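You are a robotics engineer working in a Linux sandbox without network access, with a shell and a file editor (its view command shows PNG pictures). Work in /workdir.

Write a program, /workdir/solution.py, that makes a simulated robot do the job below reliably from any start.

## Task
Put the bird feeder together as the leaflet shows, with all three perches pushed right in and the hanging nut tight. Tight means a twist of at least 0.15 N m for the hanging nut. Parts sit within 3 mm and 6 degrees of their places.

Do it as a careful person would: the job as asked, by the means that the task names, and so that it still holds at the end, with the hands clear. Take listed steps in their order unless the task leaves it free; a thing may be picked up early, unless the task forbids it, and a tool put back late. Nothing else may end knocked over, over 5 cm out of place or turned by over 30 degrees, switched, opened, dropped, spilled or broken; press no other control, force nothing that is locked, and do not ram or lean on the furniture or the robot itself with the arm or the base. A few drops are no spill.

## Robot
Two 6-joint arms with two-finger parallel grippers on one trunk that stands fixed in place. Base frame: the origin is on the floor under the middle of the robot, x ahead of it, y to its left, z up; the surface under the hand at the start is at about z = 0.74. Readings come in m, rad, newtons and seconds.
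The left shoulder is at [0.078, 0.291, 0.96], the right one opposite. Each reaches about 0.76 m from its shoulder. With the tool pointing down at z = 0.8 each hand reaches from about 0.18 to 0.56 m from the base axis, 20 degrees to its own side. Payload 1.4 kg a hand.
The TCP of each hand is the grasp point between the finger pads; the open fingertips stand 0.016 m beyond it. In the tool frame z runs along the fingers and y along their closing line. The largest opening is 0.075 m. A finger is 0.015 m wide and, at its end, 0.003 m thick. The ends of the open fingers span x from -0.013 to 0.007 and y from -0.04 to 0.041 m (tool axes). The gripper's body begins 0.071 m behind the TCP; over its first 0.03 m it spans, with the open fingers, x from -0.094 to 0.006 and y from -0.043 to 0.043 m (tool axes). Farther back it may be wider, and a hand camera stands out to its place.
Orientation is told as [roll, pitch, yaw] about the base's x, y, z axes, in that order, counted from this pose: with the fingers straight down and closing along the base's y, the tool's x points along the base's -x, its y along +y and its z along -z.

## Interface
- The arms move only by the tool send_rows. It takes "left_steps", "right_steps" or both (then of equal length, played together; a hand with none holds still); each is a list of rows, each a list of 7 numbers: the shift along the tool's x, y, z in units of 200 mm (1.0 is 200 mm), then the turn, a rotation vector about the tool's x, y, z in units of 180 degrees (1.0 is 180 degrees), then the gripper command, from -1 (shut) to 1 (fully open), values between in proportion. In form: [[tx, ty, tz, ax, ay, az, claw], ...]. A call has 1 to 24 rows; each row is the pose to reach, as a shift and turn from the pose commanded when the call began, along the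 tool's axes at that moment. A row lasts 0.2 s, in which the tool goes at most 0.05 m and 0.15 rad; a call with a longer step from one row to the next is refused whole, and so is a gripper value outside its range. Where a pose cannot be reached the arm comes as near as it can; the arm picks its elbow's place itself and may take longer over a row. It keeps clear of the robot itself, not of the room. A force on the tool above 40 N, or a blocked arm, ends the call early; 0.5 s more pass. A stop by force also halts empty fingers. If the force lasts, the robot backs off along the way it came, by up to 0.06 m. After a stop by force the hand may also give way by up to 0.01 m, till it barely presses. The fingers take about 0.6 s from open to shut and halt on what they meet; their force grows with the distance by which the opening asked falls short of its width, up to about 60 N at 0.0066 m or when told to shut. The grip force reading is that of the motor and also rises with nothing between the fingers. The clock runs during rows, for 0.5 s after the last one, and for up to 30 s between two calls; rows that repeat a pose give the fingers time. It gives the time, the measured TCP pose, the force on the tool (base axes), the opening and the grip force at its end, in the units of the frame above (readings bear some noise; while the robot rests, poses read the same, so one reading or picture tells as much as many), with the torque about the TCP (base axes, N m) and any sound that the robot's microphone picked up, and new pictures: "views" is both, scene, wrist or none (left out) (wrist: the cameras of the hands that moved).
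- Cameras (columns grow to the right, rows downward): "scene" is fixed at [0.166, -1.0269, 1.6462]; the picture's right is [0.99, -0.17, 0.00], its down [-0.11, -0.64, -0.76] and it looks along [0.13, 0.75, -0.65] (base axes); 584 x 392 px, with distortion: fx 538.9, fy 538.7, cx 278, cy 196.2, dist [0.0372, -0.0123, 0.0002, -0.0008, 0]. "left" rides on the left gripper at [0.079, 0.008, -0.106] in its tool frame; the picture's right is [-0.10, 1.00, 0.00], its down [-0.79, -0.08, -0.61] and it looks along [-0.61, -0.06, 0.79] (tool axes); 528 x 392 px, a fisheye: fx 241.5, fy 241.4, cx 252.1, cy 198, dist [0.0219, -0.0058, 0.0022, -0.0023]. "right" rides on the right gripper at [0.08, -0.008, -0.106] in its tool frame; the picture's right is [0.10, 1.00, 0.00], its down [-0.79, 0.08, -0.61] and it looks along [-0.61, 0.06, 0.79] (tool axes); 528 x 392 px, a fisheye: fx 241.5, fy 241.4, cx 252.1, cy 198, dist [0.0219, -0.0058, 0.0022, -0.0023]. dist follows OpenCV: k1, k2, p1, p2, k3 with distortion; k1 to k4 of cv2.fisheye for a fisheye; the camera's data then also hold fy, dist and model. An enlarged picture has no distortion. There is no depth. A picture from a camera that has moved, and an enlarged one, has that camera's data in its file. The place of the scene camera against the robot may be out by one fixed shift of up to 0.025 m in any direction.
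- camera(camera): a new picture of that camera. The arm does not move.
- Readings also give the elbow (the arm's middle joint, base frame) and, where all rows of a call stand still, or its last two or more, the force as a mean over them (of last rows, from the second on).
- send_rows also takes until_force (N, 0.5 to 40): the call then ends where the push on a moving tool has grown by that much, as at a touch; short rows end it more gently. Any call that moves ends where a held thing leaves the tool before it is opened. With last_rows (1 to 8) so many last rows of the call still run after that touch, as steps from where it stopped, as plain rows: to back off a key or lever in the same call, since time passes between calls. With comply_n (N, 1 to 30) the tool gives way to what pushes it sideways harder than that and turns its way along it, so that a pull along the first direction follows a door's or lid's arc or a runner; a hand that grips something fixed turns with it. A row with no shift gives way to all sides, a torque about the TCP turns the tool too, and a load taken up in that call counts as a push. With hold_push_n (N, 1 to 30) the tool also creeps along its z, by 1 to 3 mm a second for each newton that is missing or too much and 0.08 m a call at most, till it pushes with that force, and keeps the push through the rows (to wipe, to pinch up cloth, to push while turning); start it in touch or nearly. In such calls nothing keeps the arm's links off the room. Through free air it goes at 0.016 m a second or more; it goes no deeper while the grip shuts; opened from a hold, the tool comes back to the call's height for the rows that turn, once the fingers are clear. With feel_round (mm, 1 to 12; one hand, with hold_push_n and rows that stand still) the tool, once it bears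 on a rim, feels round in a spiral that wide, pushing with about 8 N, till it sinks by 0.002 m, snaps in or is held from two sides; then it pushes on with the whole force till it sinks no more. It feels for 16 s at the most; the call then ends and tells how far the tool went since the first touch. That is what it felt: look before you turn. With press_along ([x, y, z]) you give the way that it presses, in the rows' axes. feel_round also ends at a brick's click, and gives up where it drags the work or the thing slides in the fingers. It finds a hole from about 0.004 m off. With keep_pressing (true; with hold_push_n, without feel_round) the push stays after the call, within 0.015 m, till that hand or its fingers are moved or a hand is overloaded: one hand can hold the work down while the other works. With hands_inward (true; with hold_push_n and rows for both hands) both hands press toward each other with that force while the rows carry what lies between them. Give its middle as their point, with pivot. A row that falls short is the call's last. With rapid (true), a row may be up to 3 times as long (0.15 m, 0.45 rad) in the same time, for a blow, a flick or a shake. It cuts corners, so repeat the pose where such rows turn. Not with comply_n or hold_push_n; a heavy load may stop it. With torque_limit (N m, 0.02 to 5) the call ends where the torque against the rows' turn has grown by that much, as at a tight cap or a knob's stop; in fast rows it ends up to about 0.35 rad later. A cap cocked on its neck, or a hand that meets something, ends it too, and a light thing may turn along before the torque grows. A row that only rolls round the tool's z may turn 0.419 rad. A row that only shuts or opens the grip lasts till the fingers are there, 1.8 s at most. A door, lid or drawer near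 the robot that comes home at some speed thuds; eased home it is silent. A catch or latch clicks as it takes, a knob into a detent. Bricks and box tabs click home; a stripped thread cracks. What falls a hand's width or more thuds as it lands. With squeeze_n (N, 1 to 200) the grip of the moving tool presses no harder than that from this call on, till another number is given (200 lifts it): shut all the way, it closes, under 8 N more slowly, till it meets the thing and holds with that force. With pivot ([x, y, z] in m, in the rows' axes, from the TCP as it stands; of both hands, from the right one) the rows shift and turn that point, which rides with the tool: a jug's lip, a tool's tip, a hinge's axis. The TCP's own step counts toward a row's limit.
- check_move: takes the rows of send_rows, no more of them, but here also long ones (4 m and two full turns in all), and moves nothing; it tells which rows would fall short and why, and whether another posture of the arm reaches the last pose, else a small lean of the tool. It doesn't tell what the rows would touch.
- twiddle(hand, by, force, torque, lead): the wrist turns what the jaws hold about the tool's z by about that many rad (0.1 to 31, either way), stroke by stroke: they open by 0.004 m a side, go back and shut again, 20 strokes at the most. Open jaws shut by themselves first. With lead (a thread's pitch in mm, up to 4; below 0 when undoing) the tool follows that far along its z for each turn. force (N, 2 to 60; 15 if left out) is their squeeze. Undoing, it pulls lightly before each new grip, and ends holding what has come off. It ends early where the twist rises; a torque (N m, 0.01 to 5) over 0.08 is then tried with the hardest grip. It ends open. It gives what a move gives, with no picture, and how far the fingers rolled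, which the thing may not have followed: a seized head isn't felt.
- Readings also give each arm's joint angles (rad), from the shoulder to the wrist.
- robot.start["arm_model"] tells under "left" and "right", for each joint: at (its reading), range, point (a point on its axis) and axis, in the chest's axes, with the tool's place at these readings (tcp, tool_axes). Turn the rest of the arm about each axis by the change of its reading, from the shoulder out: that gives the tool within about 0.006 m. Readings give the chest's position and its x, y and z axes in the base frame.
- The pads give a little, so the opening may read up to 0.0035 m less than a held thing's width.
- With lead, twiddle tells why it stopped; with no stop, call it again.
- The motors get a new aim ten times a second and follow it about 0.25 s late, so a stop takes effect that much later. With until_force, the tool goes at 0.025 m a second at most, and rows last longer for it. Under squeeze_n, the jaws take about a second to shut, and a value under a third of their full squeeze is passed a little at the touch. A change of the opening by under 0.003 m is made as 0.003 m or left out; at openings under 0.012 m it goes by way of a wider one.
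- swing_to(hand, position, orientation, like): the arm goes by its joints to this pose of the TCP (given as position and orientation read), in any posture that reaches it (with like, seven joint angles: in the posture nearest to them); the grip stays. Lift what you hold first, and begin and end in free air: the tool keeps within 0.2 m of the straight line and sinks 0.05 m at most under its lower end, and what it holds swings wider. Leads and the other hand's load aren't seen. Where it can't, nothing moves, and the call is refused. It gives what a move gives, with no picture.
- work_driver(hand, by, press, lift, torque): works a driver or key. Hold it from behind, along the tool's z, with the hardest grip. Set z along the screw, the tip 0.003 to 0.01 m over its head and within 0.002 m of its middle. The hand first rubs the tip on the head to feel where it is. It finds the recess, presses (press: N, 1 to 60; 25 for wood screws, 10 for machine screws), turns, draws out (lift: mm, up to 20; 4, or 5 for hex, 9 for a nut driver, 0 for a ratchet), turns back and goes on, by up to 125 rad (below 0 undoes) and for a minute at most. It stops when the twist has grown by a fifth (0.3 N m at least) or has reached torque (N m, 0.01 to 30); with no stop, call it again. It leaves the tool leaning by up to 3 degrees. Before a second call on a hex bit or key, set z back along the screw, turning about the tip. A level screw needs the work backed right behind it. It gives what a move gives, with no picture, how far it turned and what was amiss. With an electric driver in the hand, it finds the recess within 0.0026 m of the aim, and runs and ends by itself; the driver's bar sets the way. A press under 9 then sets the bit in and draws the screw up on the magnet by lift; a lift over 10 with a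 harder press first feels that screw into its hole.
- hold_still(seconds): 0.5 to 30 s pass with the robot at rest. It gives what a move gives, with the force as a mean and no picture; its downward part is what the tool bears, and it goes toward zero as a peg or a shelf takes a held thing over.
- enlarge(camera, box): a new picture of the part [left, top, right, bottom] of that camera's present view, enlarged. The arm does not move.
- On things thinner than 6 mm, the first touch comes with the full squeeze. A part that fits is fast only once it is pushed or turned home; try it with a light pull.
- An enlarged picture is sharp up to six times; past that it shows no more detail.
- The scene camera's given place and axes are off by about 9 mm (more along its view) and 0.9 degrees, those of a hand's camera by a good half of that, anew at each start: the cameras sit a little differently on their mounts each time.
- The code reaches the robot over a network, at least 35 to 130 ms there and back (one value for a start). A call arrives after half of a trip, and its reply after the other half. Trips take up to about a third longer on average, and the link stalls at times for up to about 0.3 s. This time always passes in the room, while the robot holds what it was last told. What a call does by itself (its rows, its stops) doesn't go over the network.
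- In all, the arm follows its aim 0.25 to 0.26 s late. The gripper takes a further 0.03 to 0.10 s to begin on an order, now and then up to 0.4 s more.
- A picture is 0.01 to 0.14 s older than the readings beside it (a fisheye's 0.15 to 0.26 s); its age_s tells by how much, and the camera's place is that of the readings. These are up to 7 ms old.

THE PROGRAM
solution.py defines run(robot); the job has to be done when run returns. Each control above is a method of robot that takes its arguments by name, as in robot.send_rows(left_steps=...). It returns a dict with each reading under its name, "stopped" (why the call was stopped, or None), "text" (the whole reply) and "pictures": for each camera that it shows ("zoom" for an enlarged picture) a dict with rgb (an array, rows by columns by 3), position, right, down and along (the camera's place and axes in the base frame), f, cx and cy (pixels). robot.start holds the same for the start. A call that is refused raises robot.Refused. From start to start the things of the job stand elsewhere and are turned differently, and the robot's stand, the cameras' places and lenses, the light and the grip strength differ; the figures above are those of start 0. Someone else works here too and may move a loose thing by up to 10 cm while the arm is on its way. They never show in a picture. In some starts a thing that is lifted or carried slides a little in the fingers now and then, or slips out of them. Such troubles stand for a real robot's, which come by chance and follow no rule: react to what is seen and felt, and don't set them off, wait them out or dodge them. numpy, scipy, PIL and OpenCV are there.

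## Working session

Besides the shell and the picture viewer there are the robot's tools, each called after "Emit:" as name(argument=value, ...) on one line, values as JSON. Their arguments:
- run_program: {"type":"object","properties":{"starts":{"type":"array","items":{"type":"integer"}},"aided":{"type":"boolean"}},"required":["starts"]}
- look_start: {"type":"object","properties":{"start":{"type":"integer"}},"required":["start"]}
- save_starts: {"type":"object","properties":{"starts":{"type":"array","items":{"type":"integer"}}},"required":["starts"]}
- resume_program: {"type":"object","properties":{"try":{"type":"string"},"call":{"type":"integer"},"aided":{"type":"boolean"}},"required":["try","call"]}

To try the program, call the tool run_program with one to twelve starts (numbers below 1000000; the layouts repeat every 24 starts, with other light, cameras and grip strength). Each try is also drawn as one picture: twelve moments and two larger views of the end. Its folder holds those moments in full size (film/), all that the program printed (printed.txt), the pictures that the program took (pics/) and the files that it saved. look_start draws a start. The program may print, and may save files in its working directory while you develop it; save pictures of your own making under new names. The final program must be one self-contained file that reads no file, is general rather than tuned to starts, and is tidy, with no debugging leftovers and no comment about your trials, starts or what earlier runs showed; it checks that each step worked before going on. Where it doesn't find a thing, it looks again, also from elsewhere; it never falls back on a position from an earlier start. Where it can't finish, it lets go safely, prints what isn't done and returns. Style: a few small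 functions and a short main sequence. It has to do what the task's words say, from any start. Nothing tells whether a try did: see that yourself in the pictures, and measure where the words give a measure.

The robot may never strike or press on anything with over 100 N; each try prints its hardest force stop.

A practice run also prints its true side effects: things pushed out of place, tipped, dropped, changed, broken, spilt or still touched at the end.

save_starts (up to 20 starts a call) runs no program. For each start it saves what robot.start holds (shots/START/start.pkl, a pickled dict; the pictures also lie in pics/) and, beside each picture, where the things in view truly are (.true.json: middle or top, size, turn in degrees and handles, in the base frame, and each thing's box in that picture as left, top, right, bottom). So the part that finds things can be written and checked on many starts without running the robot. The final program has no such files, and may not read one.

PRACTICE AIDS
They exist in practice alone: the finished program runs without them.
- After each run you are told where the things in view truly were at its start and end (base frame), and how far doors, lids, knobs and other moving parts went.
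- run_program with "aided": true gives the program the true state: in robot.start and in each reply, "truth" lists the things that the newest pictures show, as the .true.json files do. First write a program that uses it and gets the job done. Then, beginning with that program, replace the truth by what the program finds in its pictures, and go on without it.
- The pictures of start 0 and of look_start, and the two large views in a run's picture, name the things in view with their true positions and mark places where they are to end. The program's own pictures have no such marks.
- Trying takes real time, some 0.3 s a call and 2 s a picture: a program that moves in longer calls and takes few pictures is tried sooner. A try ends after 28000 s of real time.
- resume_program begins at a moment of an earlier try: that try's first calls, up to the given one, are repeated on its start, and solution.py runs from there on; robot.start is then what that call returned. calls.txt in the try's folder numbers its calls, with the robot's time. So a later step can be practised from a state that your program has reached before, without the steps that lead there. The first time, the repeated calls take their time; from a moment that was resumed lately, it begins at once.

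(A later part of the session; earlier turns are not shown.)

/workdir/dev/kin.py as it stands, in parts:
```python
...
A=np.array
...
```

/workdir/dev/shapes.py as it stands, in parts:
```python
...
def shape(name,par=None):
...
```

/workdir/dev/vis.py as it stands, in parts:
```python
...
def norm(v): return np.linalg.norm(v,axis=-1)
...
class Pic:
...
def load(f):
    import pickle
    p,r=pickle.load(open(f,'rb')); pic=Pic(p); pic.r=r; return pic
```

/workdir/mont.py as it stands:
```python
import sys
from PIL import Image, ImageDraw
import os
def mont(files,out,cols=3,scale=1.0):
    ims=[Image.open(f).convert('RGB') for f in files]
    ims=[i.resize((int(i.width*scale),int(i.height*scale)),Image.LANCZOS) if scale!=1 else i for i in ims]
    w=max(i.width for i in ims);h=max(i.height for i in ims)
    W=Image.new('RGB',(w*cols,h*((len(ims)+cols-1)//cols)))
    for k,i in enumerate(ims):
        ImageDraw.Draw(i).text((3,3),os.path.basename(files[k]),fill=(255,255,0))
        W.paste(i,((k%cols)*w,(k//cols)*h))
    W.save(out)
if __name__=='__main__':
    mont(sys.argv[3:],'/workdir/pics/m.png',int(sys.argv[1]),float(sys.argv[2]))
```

View /workdir/start0/pics/000_scene.png

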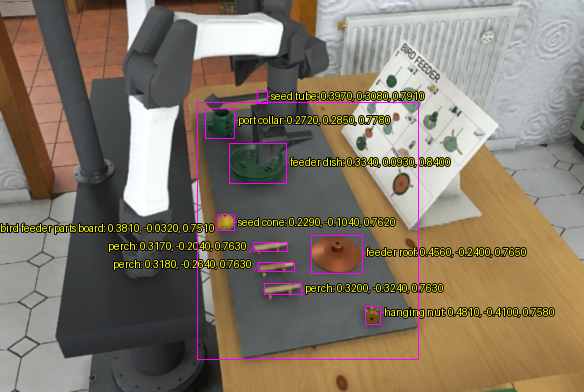

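```bash
cd /workdir; cat solution.py; ls runs/005_start8 runs/007_start8; cat shots/0/pics/000_scene.true.json | head -c 3500; python3 -c "
import pickle;print(pickle.load(open('/tmp/dishfit2.pkl','rb'))[0])"
```

```text
import sys; sys.path.insert(0,'/workdir/dev')
from mot import *
def run(robot):
    b=Bot(robot); D=truth(robot); L,R='left','right'
    pickle.dump(robot.start,open('start.pkl','wb'))
    P={k:A(v[0]['centre']) for k,v in D.items()}
    rng=np.random.default_rng(0)
    for h,o,sg in ((L,R,1),(R,L,-1)):
        b.go(o,tool([.28,-sg*.42,.99]),1,0)
        for i,c in enumerate((1,.5,0,-.5,-1)):
            b.grip(h,c); p=b.cam(h,f'fing_{h}_{i}')
            b.save(robot.enlarge(camera=h,box=[150,130,360,340])['pictures']['zoom'],f'fingz_{h}_{i}')
        b.grip(h,1)
        n=0
        tries=0
        while n<26 and tries<200000:
            tries+=1
            yaw=rng.uniform(-2.2,2.2); tilt=rng.uniform(-.5,.7); roll=rng.uniform(-.25,.25)
            G=tool([rng.uniform(.27,.5),sg*rng.uniform(-.02,.35),rng.uniform(.86,1.0)],yaw,tilt,roll)
            d=np.linalg.norm(G[:2,3]-P['dish'][:2])
            cam=(G@[.08,0,-.106,1])[:3]; al=G[:3,:3]@[-.85,0,.5]*0+G[:3,:3]@[-.3,0,.95]
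            if G[2,3]<.97 and (d<.2): continue
            if b.m[h].margin(G)<.1 or cam[0]<.2 or cam[2]<.93: continue
            X=inv(G)@[*P['dish'][:2],.76,1]; X=unit(X[:3]-[.08,0,-.106])
            if X@unit(A([-.3,0,.95]))<.88 or X[0]<-.55 or X[0]>-.05: continue
            T=b.T(h); 
            def ok(T0,T1):
                w=logrot(T1[:3,:3]@T0[:3,:3].T)
                for t in np.linspace(0,1,12):
                    M=pose(rot(w*t)@T0[:3,:3],T0[:3,3]*(1-t)+T1[:3,3]*t)
                    if b.m[h].margin(M)<.03: return False
                    if M[2,3]<.97 and np.linalg.norm(M[:2,3]-P['dish'][:2])<.18: return False
                    if (M@[.08,0,-.106,1])[2]<.96 and np.linalg.norm((M@[.08,0,-.106,1])[:2]-P['dish'][:2])<.06: return False
                return np.linalg.norm(w)<2.9
            if not ok(T,G): continue
            b.go(h,G,1,0); robot.hold_still(seconds=.5)
            c=b.cam(h,f'k_{h}_{n:02d}'); zoomat(b,h,[*P['dish'][:2],.76],.22,f'kz_{h}_{n:02d}',c); n+=1
        H=b.T(h); H[2,3]=max(H[2,3],.98); b.go(h,H,1,0)
    b.go(R,tool([.28,-.42,.99]),1,0)
    b.go(L,tool([.28,.2,.99]),1,0)
    for i,yaw in enumerate([0,-.8,-1.57,.8]):
        G=tool([.28,.14,.93],yaw); b.go(L,G,1,0)
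        zoomat(b,'scene',G[:3,3]+[0,0,.03],.16,f'side{i}')
runs/005_start8:
calls.txt
collar1.pkl
collar1.png
collar1_f.pkl
collar1_f.png
collar2.pkl
collar2.png
collar2_f.pkl
collar2_f.png
cone1.pkl
cone1.png
cone1_f.pkl
cone1_f.png
cone2.pkl
cone2.png
cone2_f.pkl
cone2_f.png
dish1.pkl
dish1.png
dish1_f.pkl
dish1_f.png
dish2.pkl
dish2.png
dish3.pkl
dish3.png
film
film.png
nut1.pkl
nut1.png
nut1_f.pkl
nut1_f.png
nut2.pkl
nut2.png
nut2_f.pkl
nut2_f.png
nut3.pkl
nut3.png
nut3_f.pkl
nut3_f.png
perch1.pkl
perch1.png
perch1_f.pkl
perch1_f.png
perch2.pkl
perch2.png
perch2_f.pkl
perch2_f.png
perch3.pkl
perch3.png
perch3_f.pkl
perch3_f.png
pics
printed.txt
rod1.pkl
rod1.png
rod1_f.pkl
rod1_f.png
rod2.pkl
rod2.png
roof1.pkl
roof1.png
roof1_f.pkl
roof1_f.png
roof2.pkl
roof2.png
roof2_f.pkl
roof2_f.png
solution.py
tube1.pkl
tube1.png
tube1_f.pkl
tube1_f.png

runs/007_start8:
calls.txt
film
film.png
fing_left_0.pkl
fing_left_0.png
fing_left_1.pkl
fing_left_1.png
fing_left_2.pkl
fing_left_2.png
fing_left_3.pkl
fing_left_3.png
fing_left_4.pkl
fing_left_4.png
fing_right_0.pkl
fing_right_0.png
fing_right_1.pkl
fing_right_1.png
fing_right_2.pkl
fing_right_2.png
fing_right_3.pkl
fing_right_3.png
fing_right_4.pkl
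fing_right_4.png
fingz_left_0.pkl
fingz_left_0.png
fingz_left_1.pkl
fingz_left_1.png
fingz_left_2.pkl
fingz_left_2.png
fingz_left_3.pkl
fingz_left_3.png
fingz_left_4.pkl
fingz_left_4.png
fingz_right_0.pkl
fingz_right_0.png
fingz_right_1.pkl
fingz_right_1.png
fingz_right_2.pkl
fingz_right_2.png
fingz_right_3.pkl
fingz_right_3.png
fingz_right_4.pkl
fingz_right_4.png
k_left_00.pkl
k_left_00.png
k_left_01.pkl
k_left_01.png
k_left_02.pkl
k_left_02.png
k_left_03.pkl
k_left_03.png
k_left_04.pkl
k_left_04.png
k_left_05.pkl
k_left_05.png
k_left_06.pkl
k_left_06.png
k_left_07.pkl
k_left_07.png
k_left_08.pkl
k_left_08.png
k_left_09.pkl
k_left_09.png
k_left_10.pkl
k_left_10.png
k_left_11.pkl
k_left_11.png
k_left_12.pkl
k_left_12.png
k_left_13.pkl
k_left_13.png
k_left_14.pkl
k_left_14.png
k_left_15.pkl
k_left_15.png
k_left_16.pkl
k_left_16.png
k_left_17.pkl
k_left_17.png
k_left_18.pkl
k_left_18.png
k_left_19.pkl
k_left_19.png
k_left_20.pkl
k_left_20.png
k_left_21.pkl
k_left_21.png
k_left_22.pkl
k_left_22.png
k_left_23.pkl
k_left_23.png
k_left_24.pkl
k_left_24.png
k_left_25.pkl
k_left_25.png
k_right_00.pkl
k_right_00.png
k_right_01.pkl
k_right_01.png
k_right_02.pkl
k_right_02.png
k_right_03.pkl
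k_right_03.png
k_right_04.pkl
k_right_04.png
k_right_05.pkl
k_right_05.png
k_right_06.pkl
k_right_06.png
k_right_07.pkl
k_right_07.png
k_right_08.pkl
k_right_08.png
k_right_09.pkl
k_right_09.png
k_right_10.pkl
k_right_10.png
k_right_11.pkl
k_right_11.png
k_right_12.pkl
k_right_12.png
k_right_13.pkl
k_right_13.png
kz_left_00.pkl
kz_left_00.png
kz_left_01.pkl
kz_left_01.png
kz_left_02.pkl
kz_left_02.png
kz_left_03.pkl
kz_left_03.png
kz_left_04.pkl
kz_left_04.png
kz_left_05.pkl
kz_left_05.png
kz_left_06.pkl
kz_left_06.png
kz_left_07.pkl
kz_left_07.png
kz_left_08.pkl
kz_left_08.png
kz_left_09.pkl
kz_left_09.png
kz_left_10.pkl
kz_left_10.png
kz_left_11.pkl
kz_left_11.png
kz_left_12.pkl
kz_left_12.png
kz_left_13.pkl
kz_left_13.png
kz_left_14.pkl
kz_left_14.png
kz_left_15.pkl
kz_left_15.png
kz_left_16.pkl
kz_left_16.png
kz_left_17.pkl
kz_left_17.png
kz_left_18.pkl
kz_left_18.png
kz_left_19.pkl
kz_left_19.png
kz_left_20.pkl
kz_left_20.png
kz_left_21.pkl
kz_left_21.png
kz_left_22.pkl
kz_left_22.png
kz_left_23.pkl
kz_left_23.png
kz_left_24.pkl
kz_left_24.png
kz_left_25.pkl
kz_left_25.png
kz_right_00.pkl
kz_right_00.png
kz_right_01.pkl
kz_right_01.png
kz_right_02.pkl
kz_right_02.png
kz_right_03.pkl
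kz_right_03.png
kz_right_04.pkl
kz_right_04.png
kz_right_05.pkl
kz_right_05.png
kz_right_06.pkl
kz_right_06.png
kz_right_07.pkl
kz_right_07.png
kz_right_08.pkl
kz_right_08.png
kz_right_09.pkl
kz_right_09.png
kz_right_10.pkl
kz_right_10.png
kz_right_11.pkl
kz_right_11.png
kz_right_12.pkl
kz_right_12.png
kz_right_13.pkl
kz_right_13.png
pics
printed.txt
side0.pkl
side0.png
side1.pkl
side1.png
side2.pkl
side2.png
side3.pkl
side3.png
solution.py
start.pkl
{"time_s": 0.0, "things": [{"name": "feeder dish", "centre": [0.334, 0.093, 0.84], "size": [0.146, 0.146, 0.182], "yaw": 38.0, "tilt": 0, "foot_top_z": [0.749, 0.931], "box": [229, 143, 286, 183]}, {"name": "seed cone", "centre": [0.229, -0.104, 0.762], "size": [0.038, 0.036, 0.027], "yaw": -49.0, "tilt": 0, "foot_top_z": [0.749, 0.776], "box": [217, 214, 234, 230]}, {"name": "port collar", "centre": [0.272, 0.285, 0.778], "size": [0.091, 0.079, 0.059], "yaw": 141.0, "tilt": 0, "foot_top_z": [0.749, 0.808], "box": [205, 108, 234, 138]}, {"name": "perch", "centre": [0.317, -0.204, 0.763], "size": [0.012, 0.012, 0.074], "yaw": -89.0, "tilt": 90, "foot_top_z": [0.757, 0.769], "box": [253, 242, 287, 251]}, {"name": "perch", "centre": [0.318, -0.264, 0.763], "size": [0.012, 0.012, 0.074], "yaw": -89.0, "tilt": 90, "foot_top_z": [0.757, 0.769], "box": [258, 262, 294, 271]}, {"name": "perch", "centre": [0.32, -0.324, 0.763], "size": [0.012, 0.012, 0.074], "yaw": -89.0, "tilt": 90, "foot_top_z": [0.757, 0.769], "box": [264, 283, 301, 294]}, {"name": "seed tube", "centre": [0.397, 0.308, 0.791], "size": [0.055, 0.055, 0.085], "yaw": 46.0, "tilt": 0, "foot_top_z": [0.749, 0.834], "box": [257, 90, 267, 103]}, {"name": "feeder roof", "centre": [0.456, -0.24, 0.765], "size": [0.11, 0.11, 0.033], "yaw": -60.0, "tilt": 0, "foot_top_z": [0.749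, 0.782], "box": [311, 235, 362, 273]}, {"name": "hanging nut", "centre": [0.481, -0.41, 0.758], "size": [0.031, 0.026, 0.043], "yaw": 156.0, "tilt": 110, "foot_top_z": [0.738, 0.778], "box": [365, 306, 380, 324]}, {"name": "bird feeder parts board", "centre": [0.381, -0.032, 0.751], "size": [0.84, 0.34, 0.022], "yaw": -89.0, "tilt": 0, "foot_top_z": [0.74, 0.761], "box": [197, 102, 418, 359]}]}{'rb': np.float64(65.54115211600593), 'ro': 72.8, 'ri': np.float64(68.44142265313415), 'h': np.float64(22.497261128490084), 'fl': np.float64(11.79679597420288), 'rf': np.float64(62.68018287322281), 'lip': np.float64(0.0047400364143428), 'rl': np.float64(68.44522331230328), 'rod': np.float64(2.8398373087035034), 'top': np.float64(179.79025915775023), 'l0': np.float64(30.978089804978595), 'l1': np.float64(43.691024435973134), 'li': np.float64(3.6376117444829648), 'lo': np.float64(8.49294306333708), 'lh': np.float64(19.0972544890295), 'lc': np.float64(1.6118988559271346), 'lm': np.float64(5.130993577353015), 'le': np.float64(-0.5834688653770231)}
```

```bash
cd /workdir; R=runs/005_start8; python3 mont.py 4 0.7 $R/cone1.png $R/collar1.png $R/collar2.png $R/tube1.png $R/nut1.png $R/nut2.png $R/nut3.png $R/perch1.png $R/perch2.png $R/roof2.png $R/rod1.png $R/dish1.png; ls start0 start0/pics
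```

```text
start0:
pics

start0/pics:
000_left.json
000_left.png
000_right.json
000_right.png
000_scene.json
000_scene.png
```

View /workdir/pics/m.png

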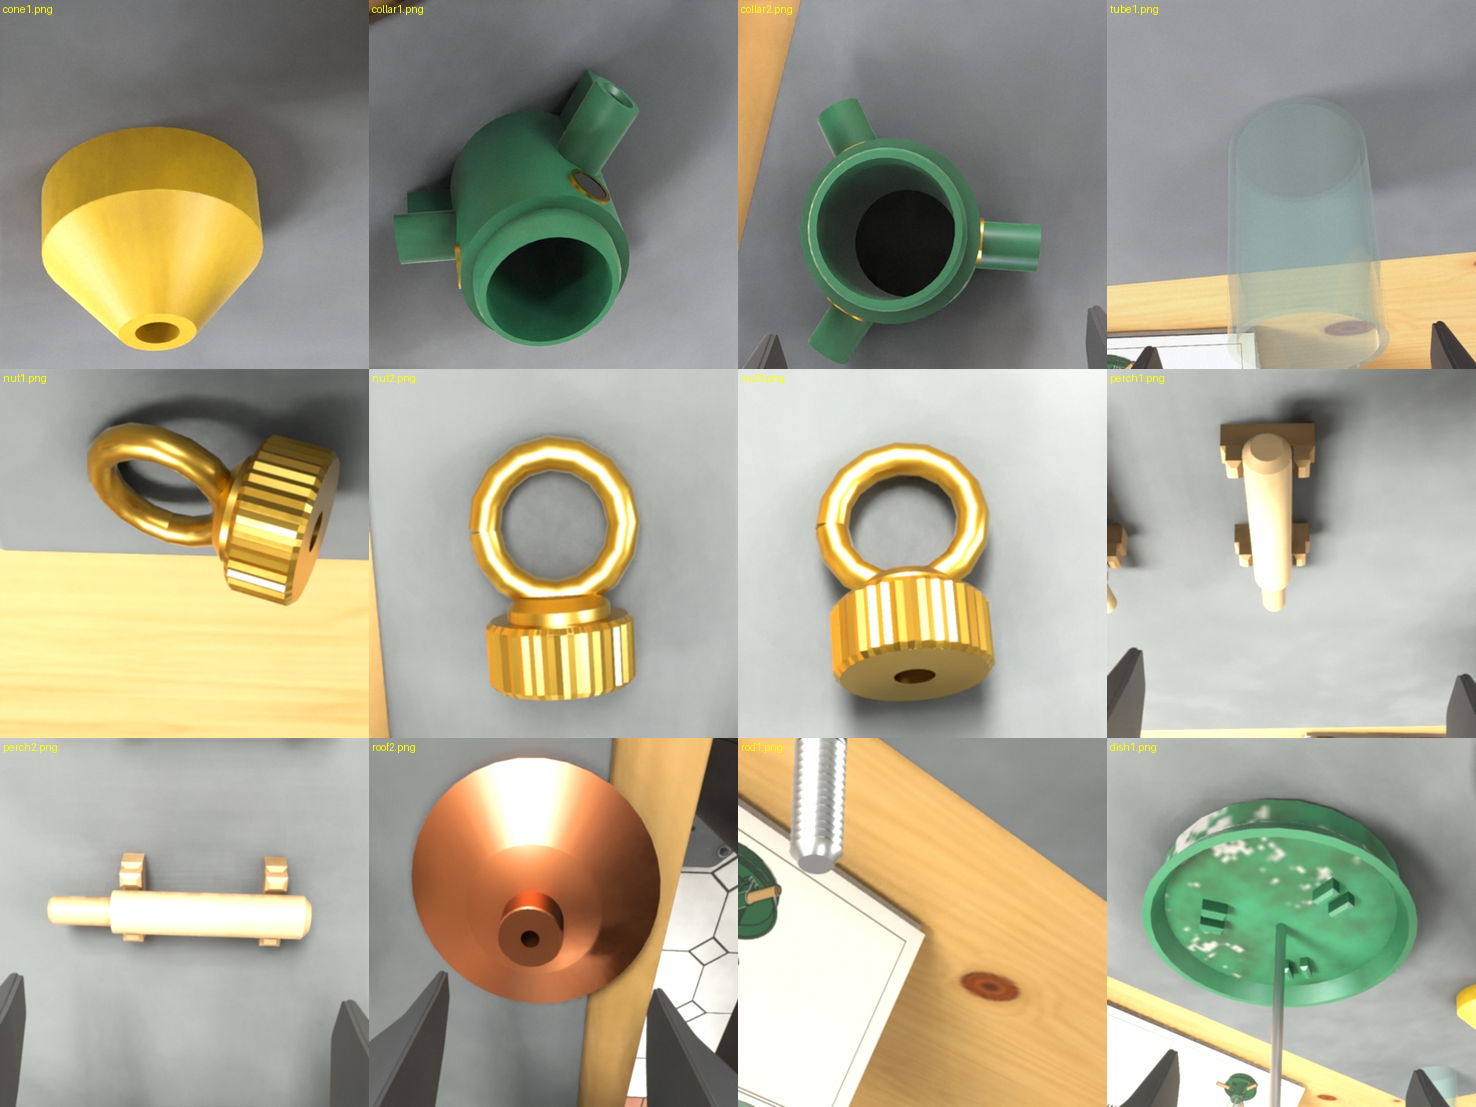

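```bash
cd /workdir; R=runs/007_start8; S=runs/007_start1; python3 mont.py 4 0.72 $R/side0.png $R/side2.png $S/side0.png $S/side2.png $R/fing_left_0.png $R/fing_left_3.png $R/fingz_left_2.png $R/fingz_left_4.png
```

```text
(no output)
```

View /workdir/pics/m.png

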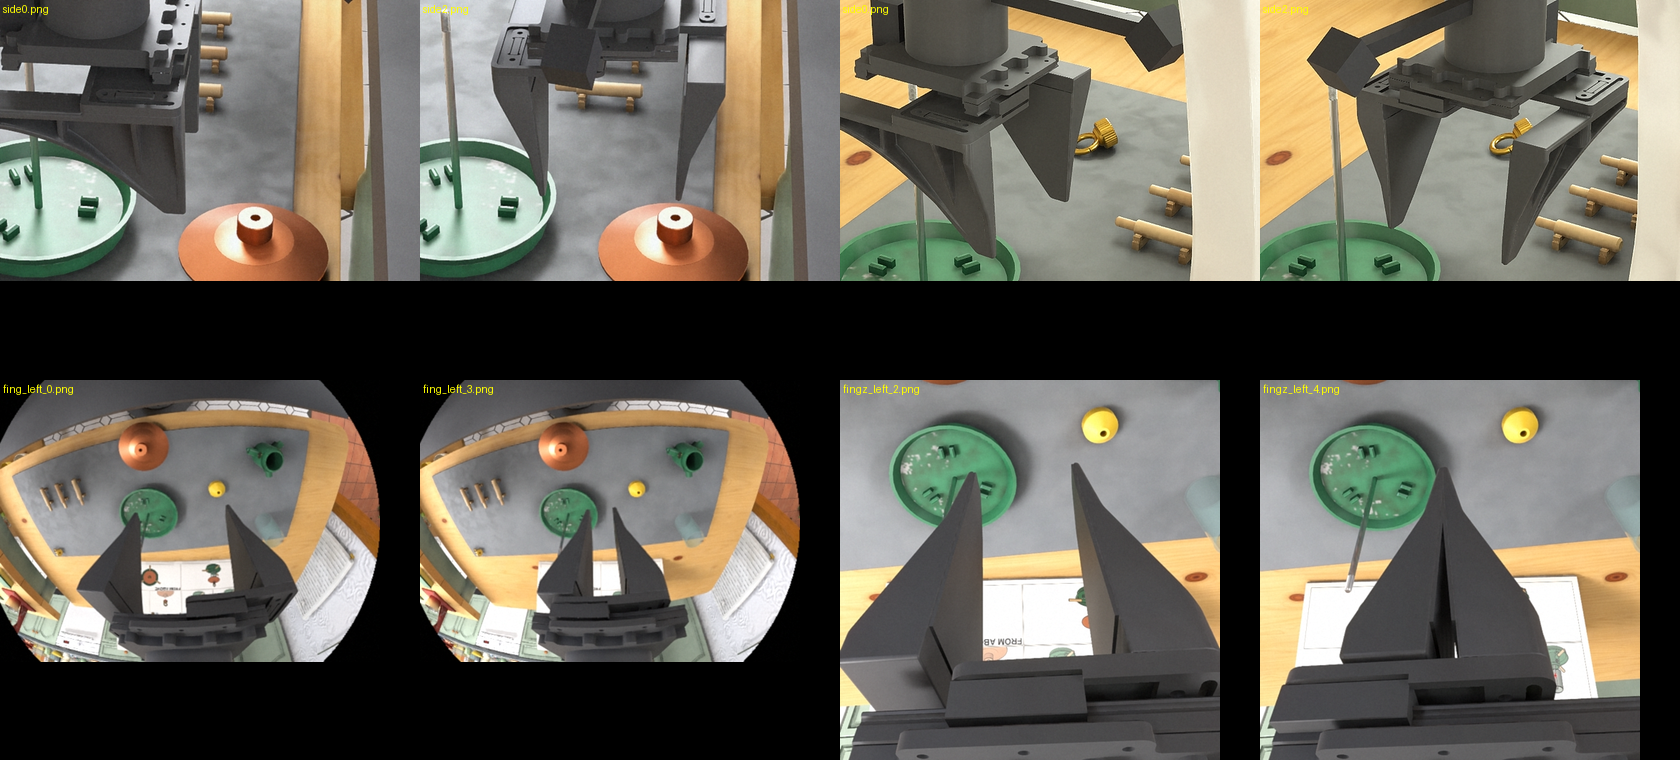

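```bash
cd /workdir; cat > /tmp/c.py <<'E'
import sys; sys.path.insert(0,'/workdir/dev')
from vis import *
import pickle,json,collections
np.set_printoptions(precision=2,suppress=True,linewidth=200)
S=collections.defaultdict(list); others=collections.Counter()
for n in range(24):
    st=pickle.load(open(f'shots/{n}/start.pkl','rb'))
    for h in ('left','right'):
        pic=Pic(st['pictures'][h]); th=json.load(open(f'shots/{n}/pics/000_{h}.true.json'))['things']
        F=pic.feat
        for t in th:
            others[t['name']]+=1
            if 'box' not in t or 'board' in t['name']: continue
            l,tp,r,b=t['box']
            if r-l<6 or b-tp<6 or tp<12 or l<12 or b>215: continue
            ins=F[tp:b+1,l:r+1].reshape(-1,3); m=np.ones((b-tp+17,r-l+17),bool); m[4:-4,4:-4]=0
            o=F[tp-8:b+9,l-8:r+9]
            if o.shape[:2]!=m.shape: continue
            bg=np.median(o[m],0)
            if norm(bg[1:])>.5: continue
            d=ins-bg; k=norm(d[:,1:])
            if 'tube' in t['name']: sel=d[:,1]>np.percentile(d[:,1],50)
            else: sel=k>np.percentile(k,70)
            S[t['name']].append(np.median(d[sel],0)); S['board'].append(bg)
for k,v in S.items():
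    v=A(v); print(k,len(v),'\n',np.percentile(v,[3,20,50,80,97],axis=0).T,'ang',np.percentile(np.degrees(np.arctan2(v[:,2],v[:,1])),[3,20,50,80,97]))
print(others)
E
python3 /tmp/c.py
```

```text
feeder dish 17 
 [[-0.42 -0.39 -0.36 -0.3  -0.07]
 [ 0.66  0.99  1.12  1.22  1.3 ]
 [ 0.04  0.1   0.1   0.12  0.14]] ang [2.56 4.69 5.58 6.55 7.93]
board 261 
 [[ 4.37  4.57  4.74  4.89  5.08]
 [-0.12  0.01  0.06  0.11  0.15]
 [-0.14 -0.08 -0.03  0.05  0.14]] ang [-78.15 -44.03 -19.03  63.96 136.19]
seed cone 36 
 [[-0.18  0.1   0.17  0.24  0.33]
 [-0.58 -0.55 -0.53 -0.51 -0.41]
 [ 1.97  2.15  2.27  2.37  2.56]] ang [100.13 102.23 102.87 103.9  104.75]
port collar 20 
 [[-0.76 -0.64 -0.61 -0.5  -0.29]
 [ 0.72  1.21  1.36  1.45  1.54]
 [-0.08  0.03  0.06  0.08  0.11]] ang [-2.82  1.33  2.82  3.93  6.3 ]
perch 114 
 [[-0.23 -0.14  0.02  0.22  0.39]
 [-0.6  -0.49 -0.45 -0.4  -0.35]
 [ 0.5   0.57  0.69  0.78  0.9 ]] ang [121.16 122.16 123.75 125.64 126.84]
seed tube 25 
 [[ 0.03  0.09  0.17  0.25  0.36]
 [ 0.08  0.13  0.19  0.2   0.24]
 [-0.1  -0.06 -0.03 -0.02 -0.01]] ang [-23.59 -18.03 -12.62  -7.02  -3.97]
feeder roof 21 
 [[-0.46 -0.42 -0.32 -0.23 -0.08]
 [-1.42 -1.4  -1.37 -1.34 -1.26]
 [ 1.3   1.39  1.41  1.47  1.52]] ang [132.92 133.45 133.74 134.01 134.48]
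hanging nut 28 
 [[-0.61 -0.45 -0.28 -0.2  -0.09]
 [-0.73 -0.62 -0.55 -0.48 -0.45]
 [ 1.07  1.22  1.34  1.56  1.81]] ang [109.17 110.78 111.86 113.26 114.65]
Counter({'perch': 144, 'feeder dish': 48, 'seed cone': 48, 'port collar': 48, 'seed tube': 48, 'feeder roof': 48, 'hanging nut': 48, 'bird feeder parts board': 44, 'bird feeder leaflet': 16, 'coffee bean beaker': 10, 'sponge': 6})
```

```bash
cd /workdir; python3 - <<'E'
import json,glob,collections
S=collections.defaultdict(list)
for n in range(24):
    seen={}
    for h in ('left','right','scene'):
        for t in json.load(open(f'shots/{n}/pics/000_{h}.true.json'))['things']:
            seen[t['name']+str(t.get('centre'))]=t
    for t in seen.values():
        if not any(k in t['name'] for k in ('perch','seed','port','dish','roof','nut','board')): S[t['name']].append((n,t.get('centre'),t.get('size'),t.get('yaw')))
for k,v in S.items():
    print(k,len(v)); [print('  ',x) for x in v[:7]]
E
python3 -c "
import pickle;s=pickle.load(open('/workdir/shots/0/start.pkl','rb'));print(s['arm_model']['left']);print({k:v for k,v in s['pictures']['left'].items() if k!='rgb'}); print(s['left_orientation'],s['left_position'])"
```

```text
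coffee bean beaker 5
   (3, [0.49, -0.7, 0.92], [0.072, 0.072, 0.08], 90.0)
   (13, [0.49, -0.8, 0.92], [0.072, 0.072, 0.08], 90.0)
   (14, [0.49, -0.7, 0.92], [0.072, 0.072, 0.08], 90.0)
   (21, [0.44, -0.7, 0.92], [0.072, 0.072, 0.08], 90.0)
   (23, [0.49, -0.8, 0.92], [0.072, 0.072, 0.08], 90.0)
sponge 3
   (3, [0.635, -0.605, 0.896], None, None)
   (14, [0.635, -0.605, 0.896], None, None)
   (21, [0.585, -0.605, 0.896], None, None)
bird feeder leaflet 8
   (4, [0.696, 0.06, 0.873], [0.42, 0.193, 0.265], -88.0)
   (9, [0.71, 0.114, 0.873], [0.42, 0.193, 0.265], -103.0)
   (11, [0.698, 0.038, 0.873], [0.42, 0.193, 0.265], -95.0)
   (15, [0.653, -0.009, 0.873], [0.42, 0.193, 0.265], -79.0)
   (16, [0.645, 0.135, 0.873], [0.42, 0.193, 0.265], -96.0)
   (17, [0.653, 0.018, 0.873], [0.42, 0.193, 0.265], -87.0)
   (20, [0.672, 0.054, 0.873], [0.42, 0.193, 0.265], -95.0)
{'at': [0.47839, 0.16982, 0.0, 1.57533, 1.39888, 1.56451, 0.47909], 'range': [[-2.58309, 3.01942], [-1.53589, 2.05949], [0.0, 0.0], [0.03491, 3.05433], [-1.53589, 1.53589], [0.03491, 3.10669], [-2.05949, 2.05949]], 'point': [[0.06, 0.3, -0.0409], [0.0777, 0.2908, 0.0], [0.0777, 0.2908, 0.0], [0.1173, 0.2702, 0.2602], [0.3408, 0.1544, 0.2768], [0.3757, 0.1363, 0.2027], [0.3405, 0.1543, 0.1675]], 'axis': [[0.0, 0.0, -1.0], [0.4603, 0.8878, 0.0], [0.0, 0.0, 0.0], [0.4603, 0.8878, 0.0], [0.4603, 0.8878, 0.0], [0.8878, -0.4603, -0.0024], [0.0051, 0.0045, 1.0]], 'slides': [False, False, False, False, False, False, False], 'tcp': [0.2958, 0.1537, 0.0367], 'tool_axes': [[-1.0, -0.0007, 0.0051], [-0.0007, 1.0, -0.0045], [-0.0051, -0.0045, -1.0]]}
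{'position': array([0.2162, 0.162 , 1.1021]), 'right': array([ 0.0959,  0.9953, -0.0056]), 'down': array([ 0.7898, -0.0726,  0.6089]), 'along': array([ 0.6057, -0.0629, -0.7932]), 'f': 241.5, 'cx': 252.1, 'cy': 198.0, 'fy': 241.4, 'dist': array([ 0.0219, -0.0058,  0.0022, -0.0023]), 'model': 'fisheye', 'age_s': 0.247}
[-0.005, 0.005, 0.002] [0.2959, 0.1538, 0.9967]
```

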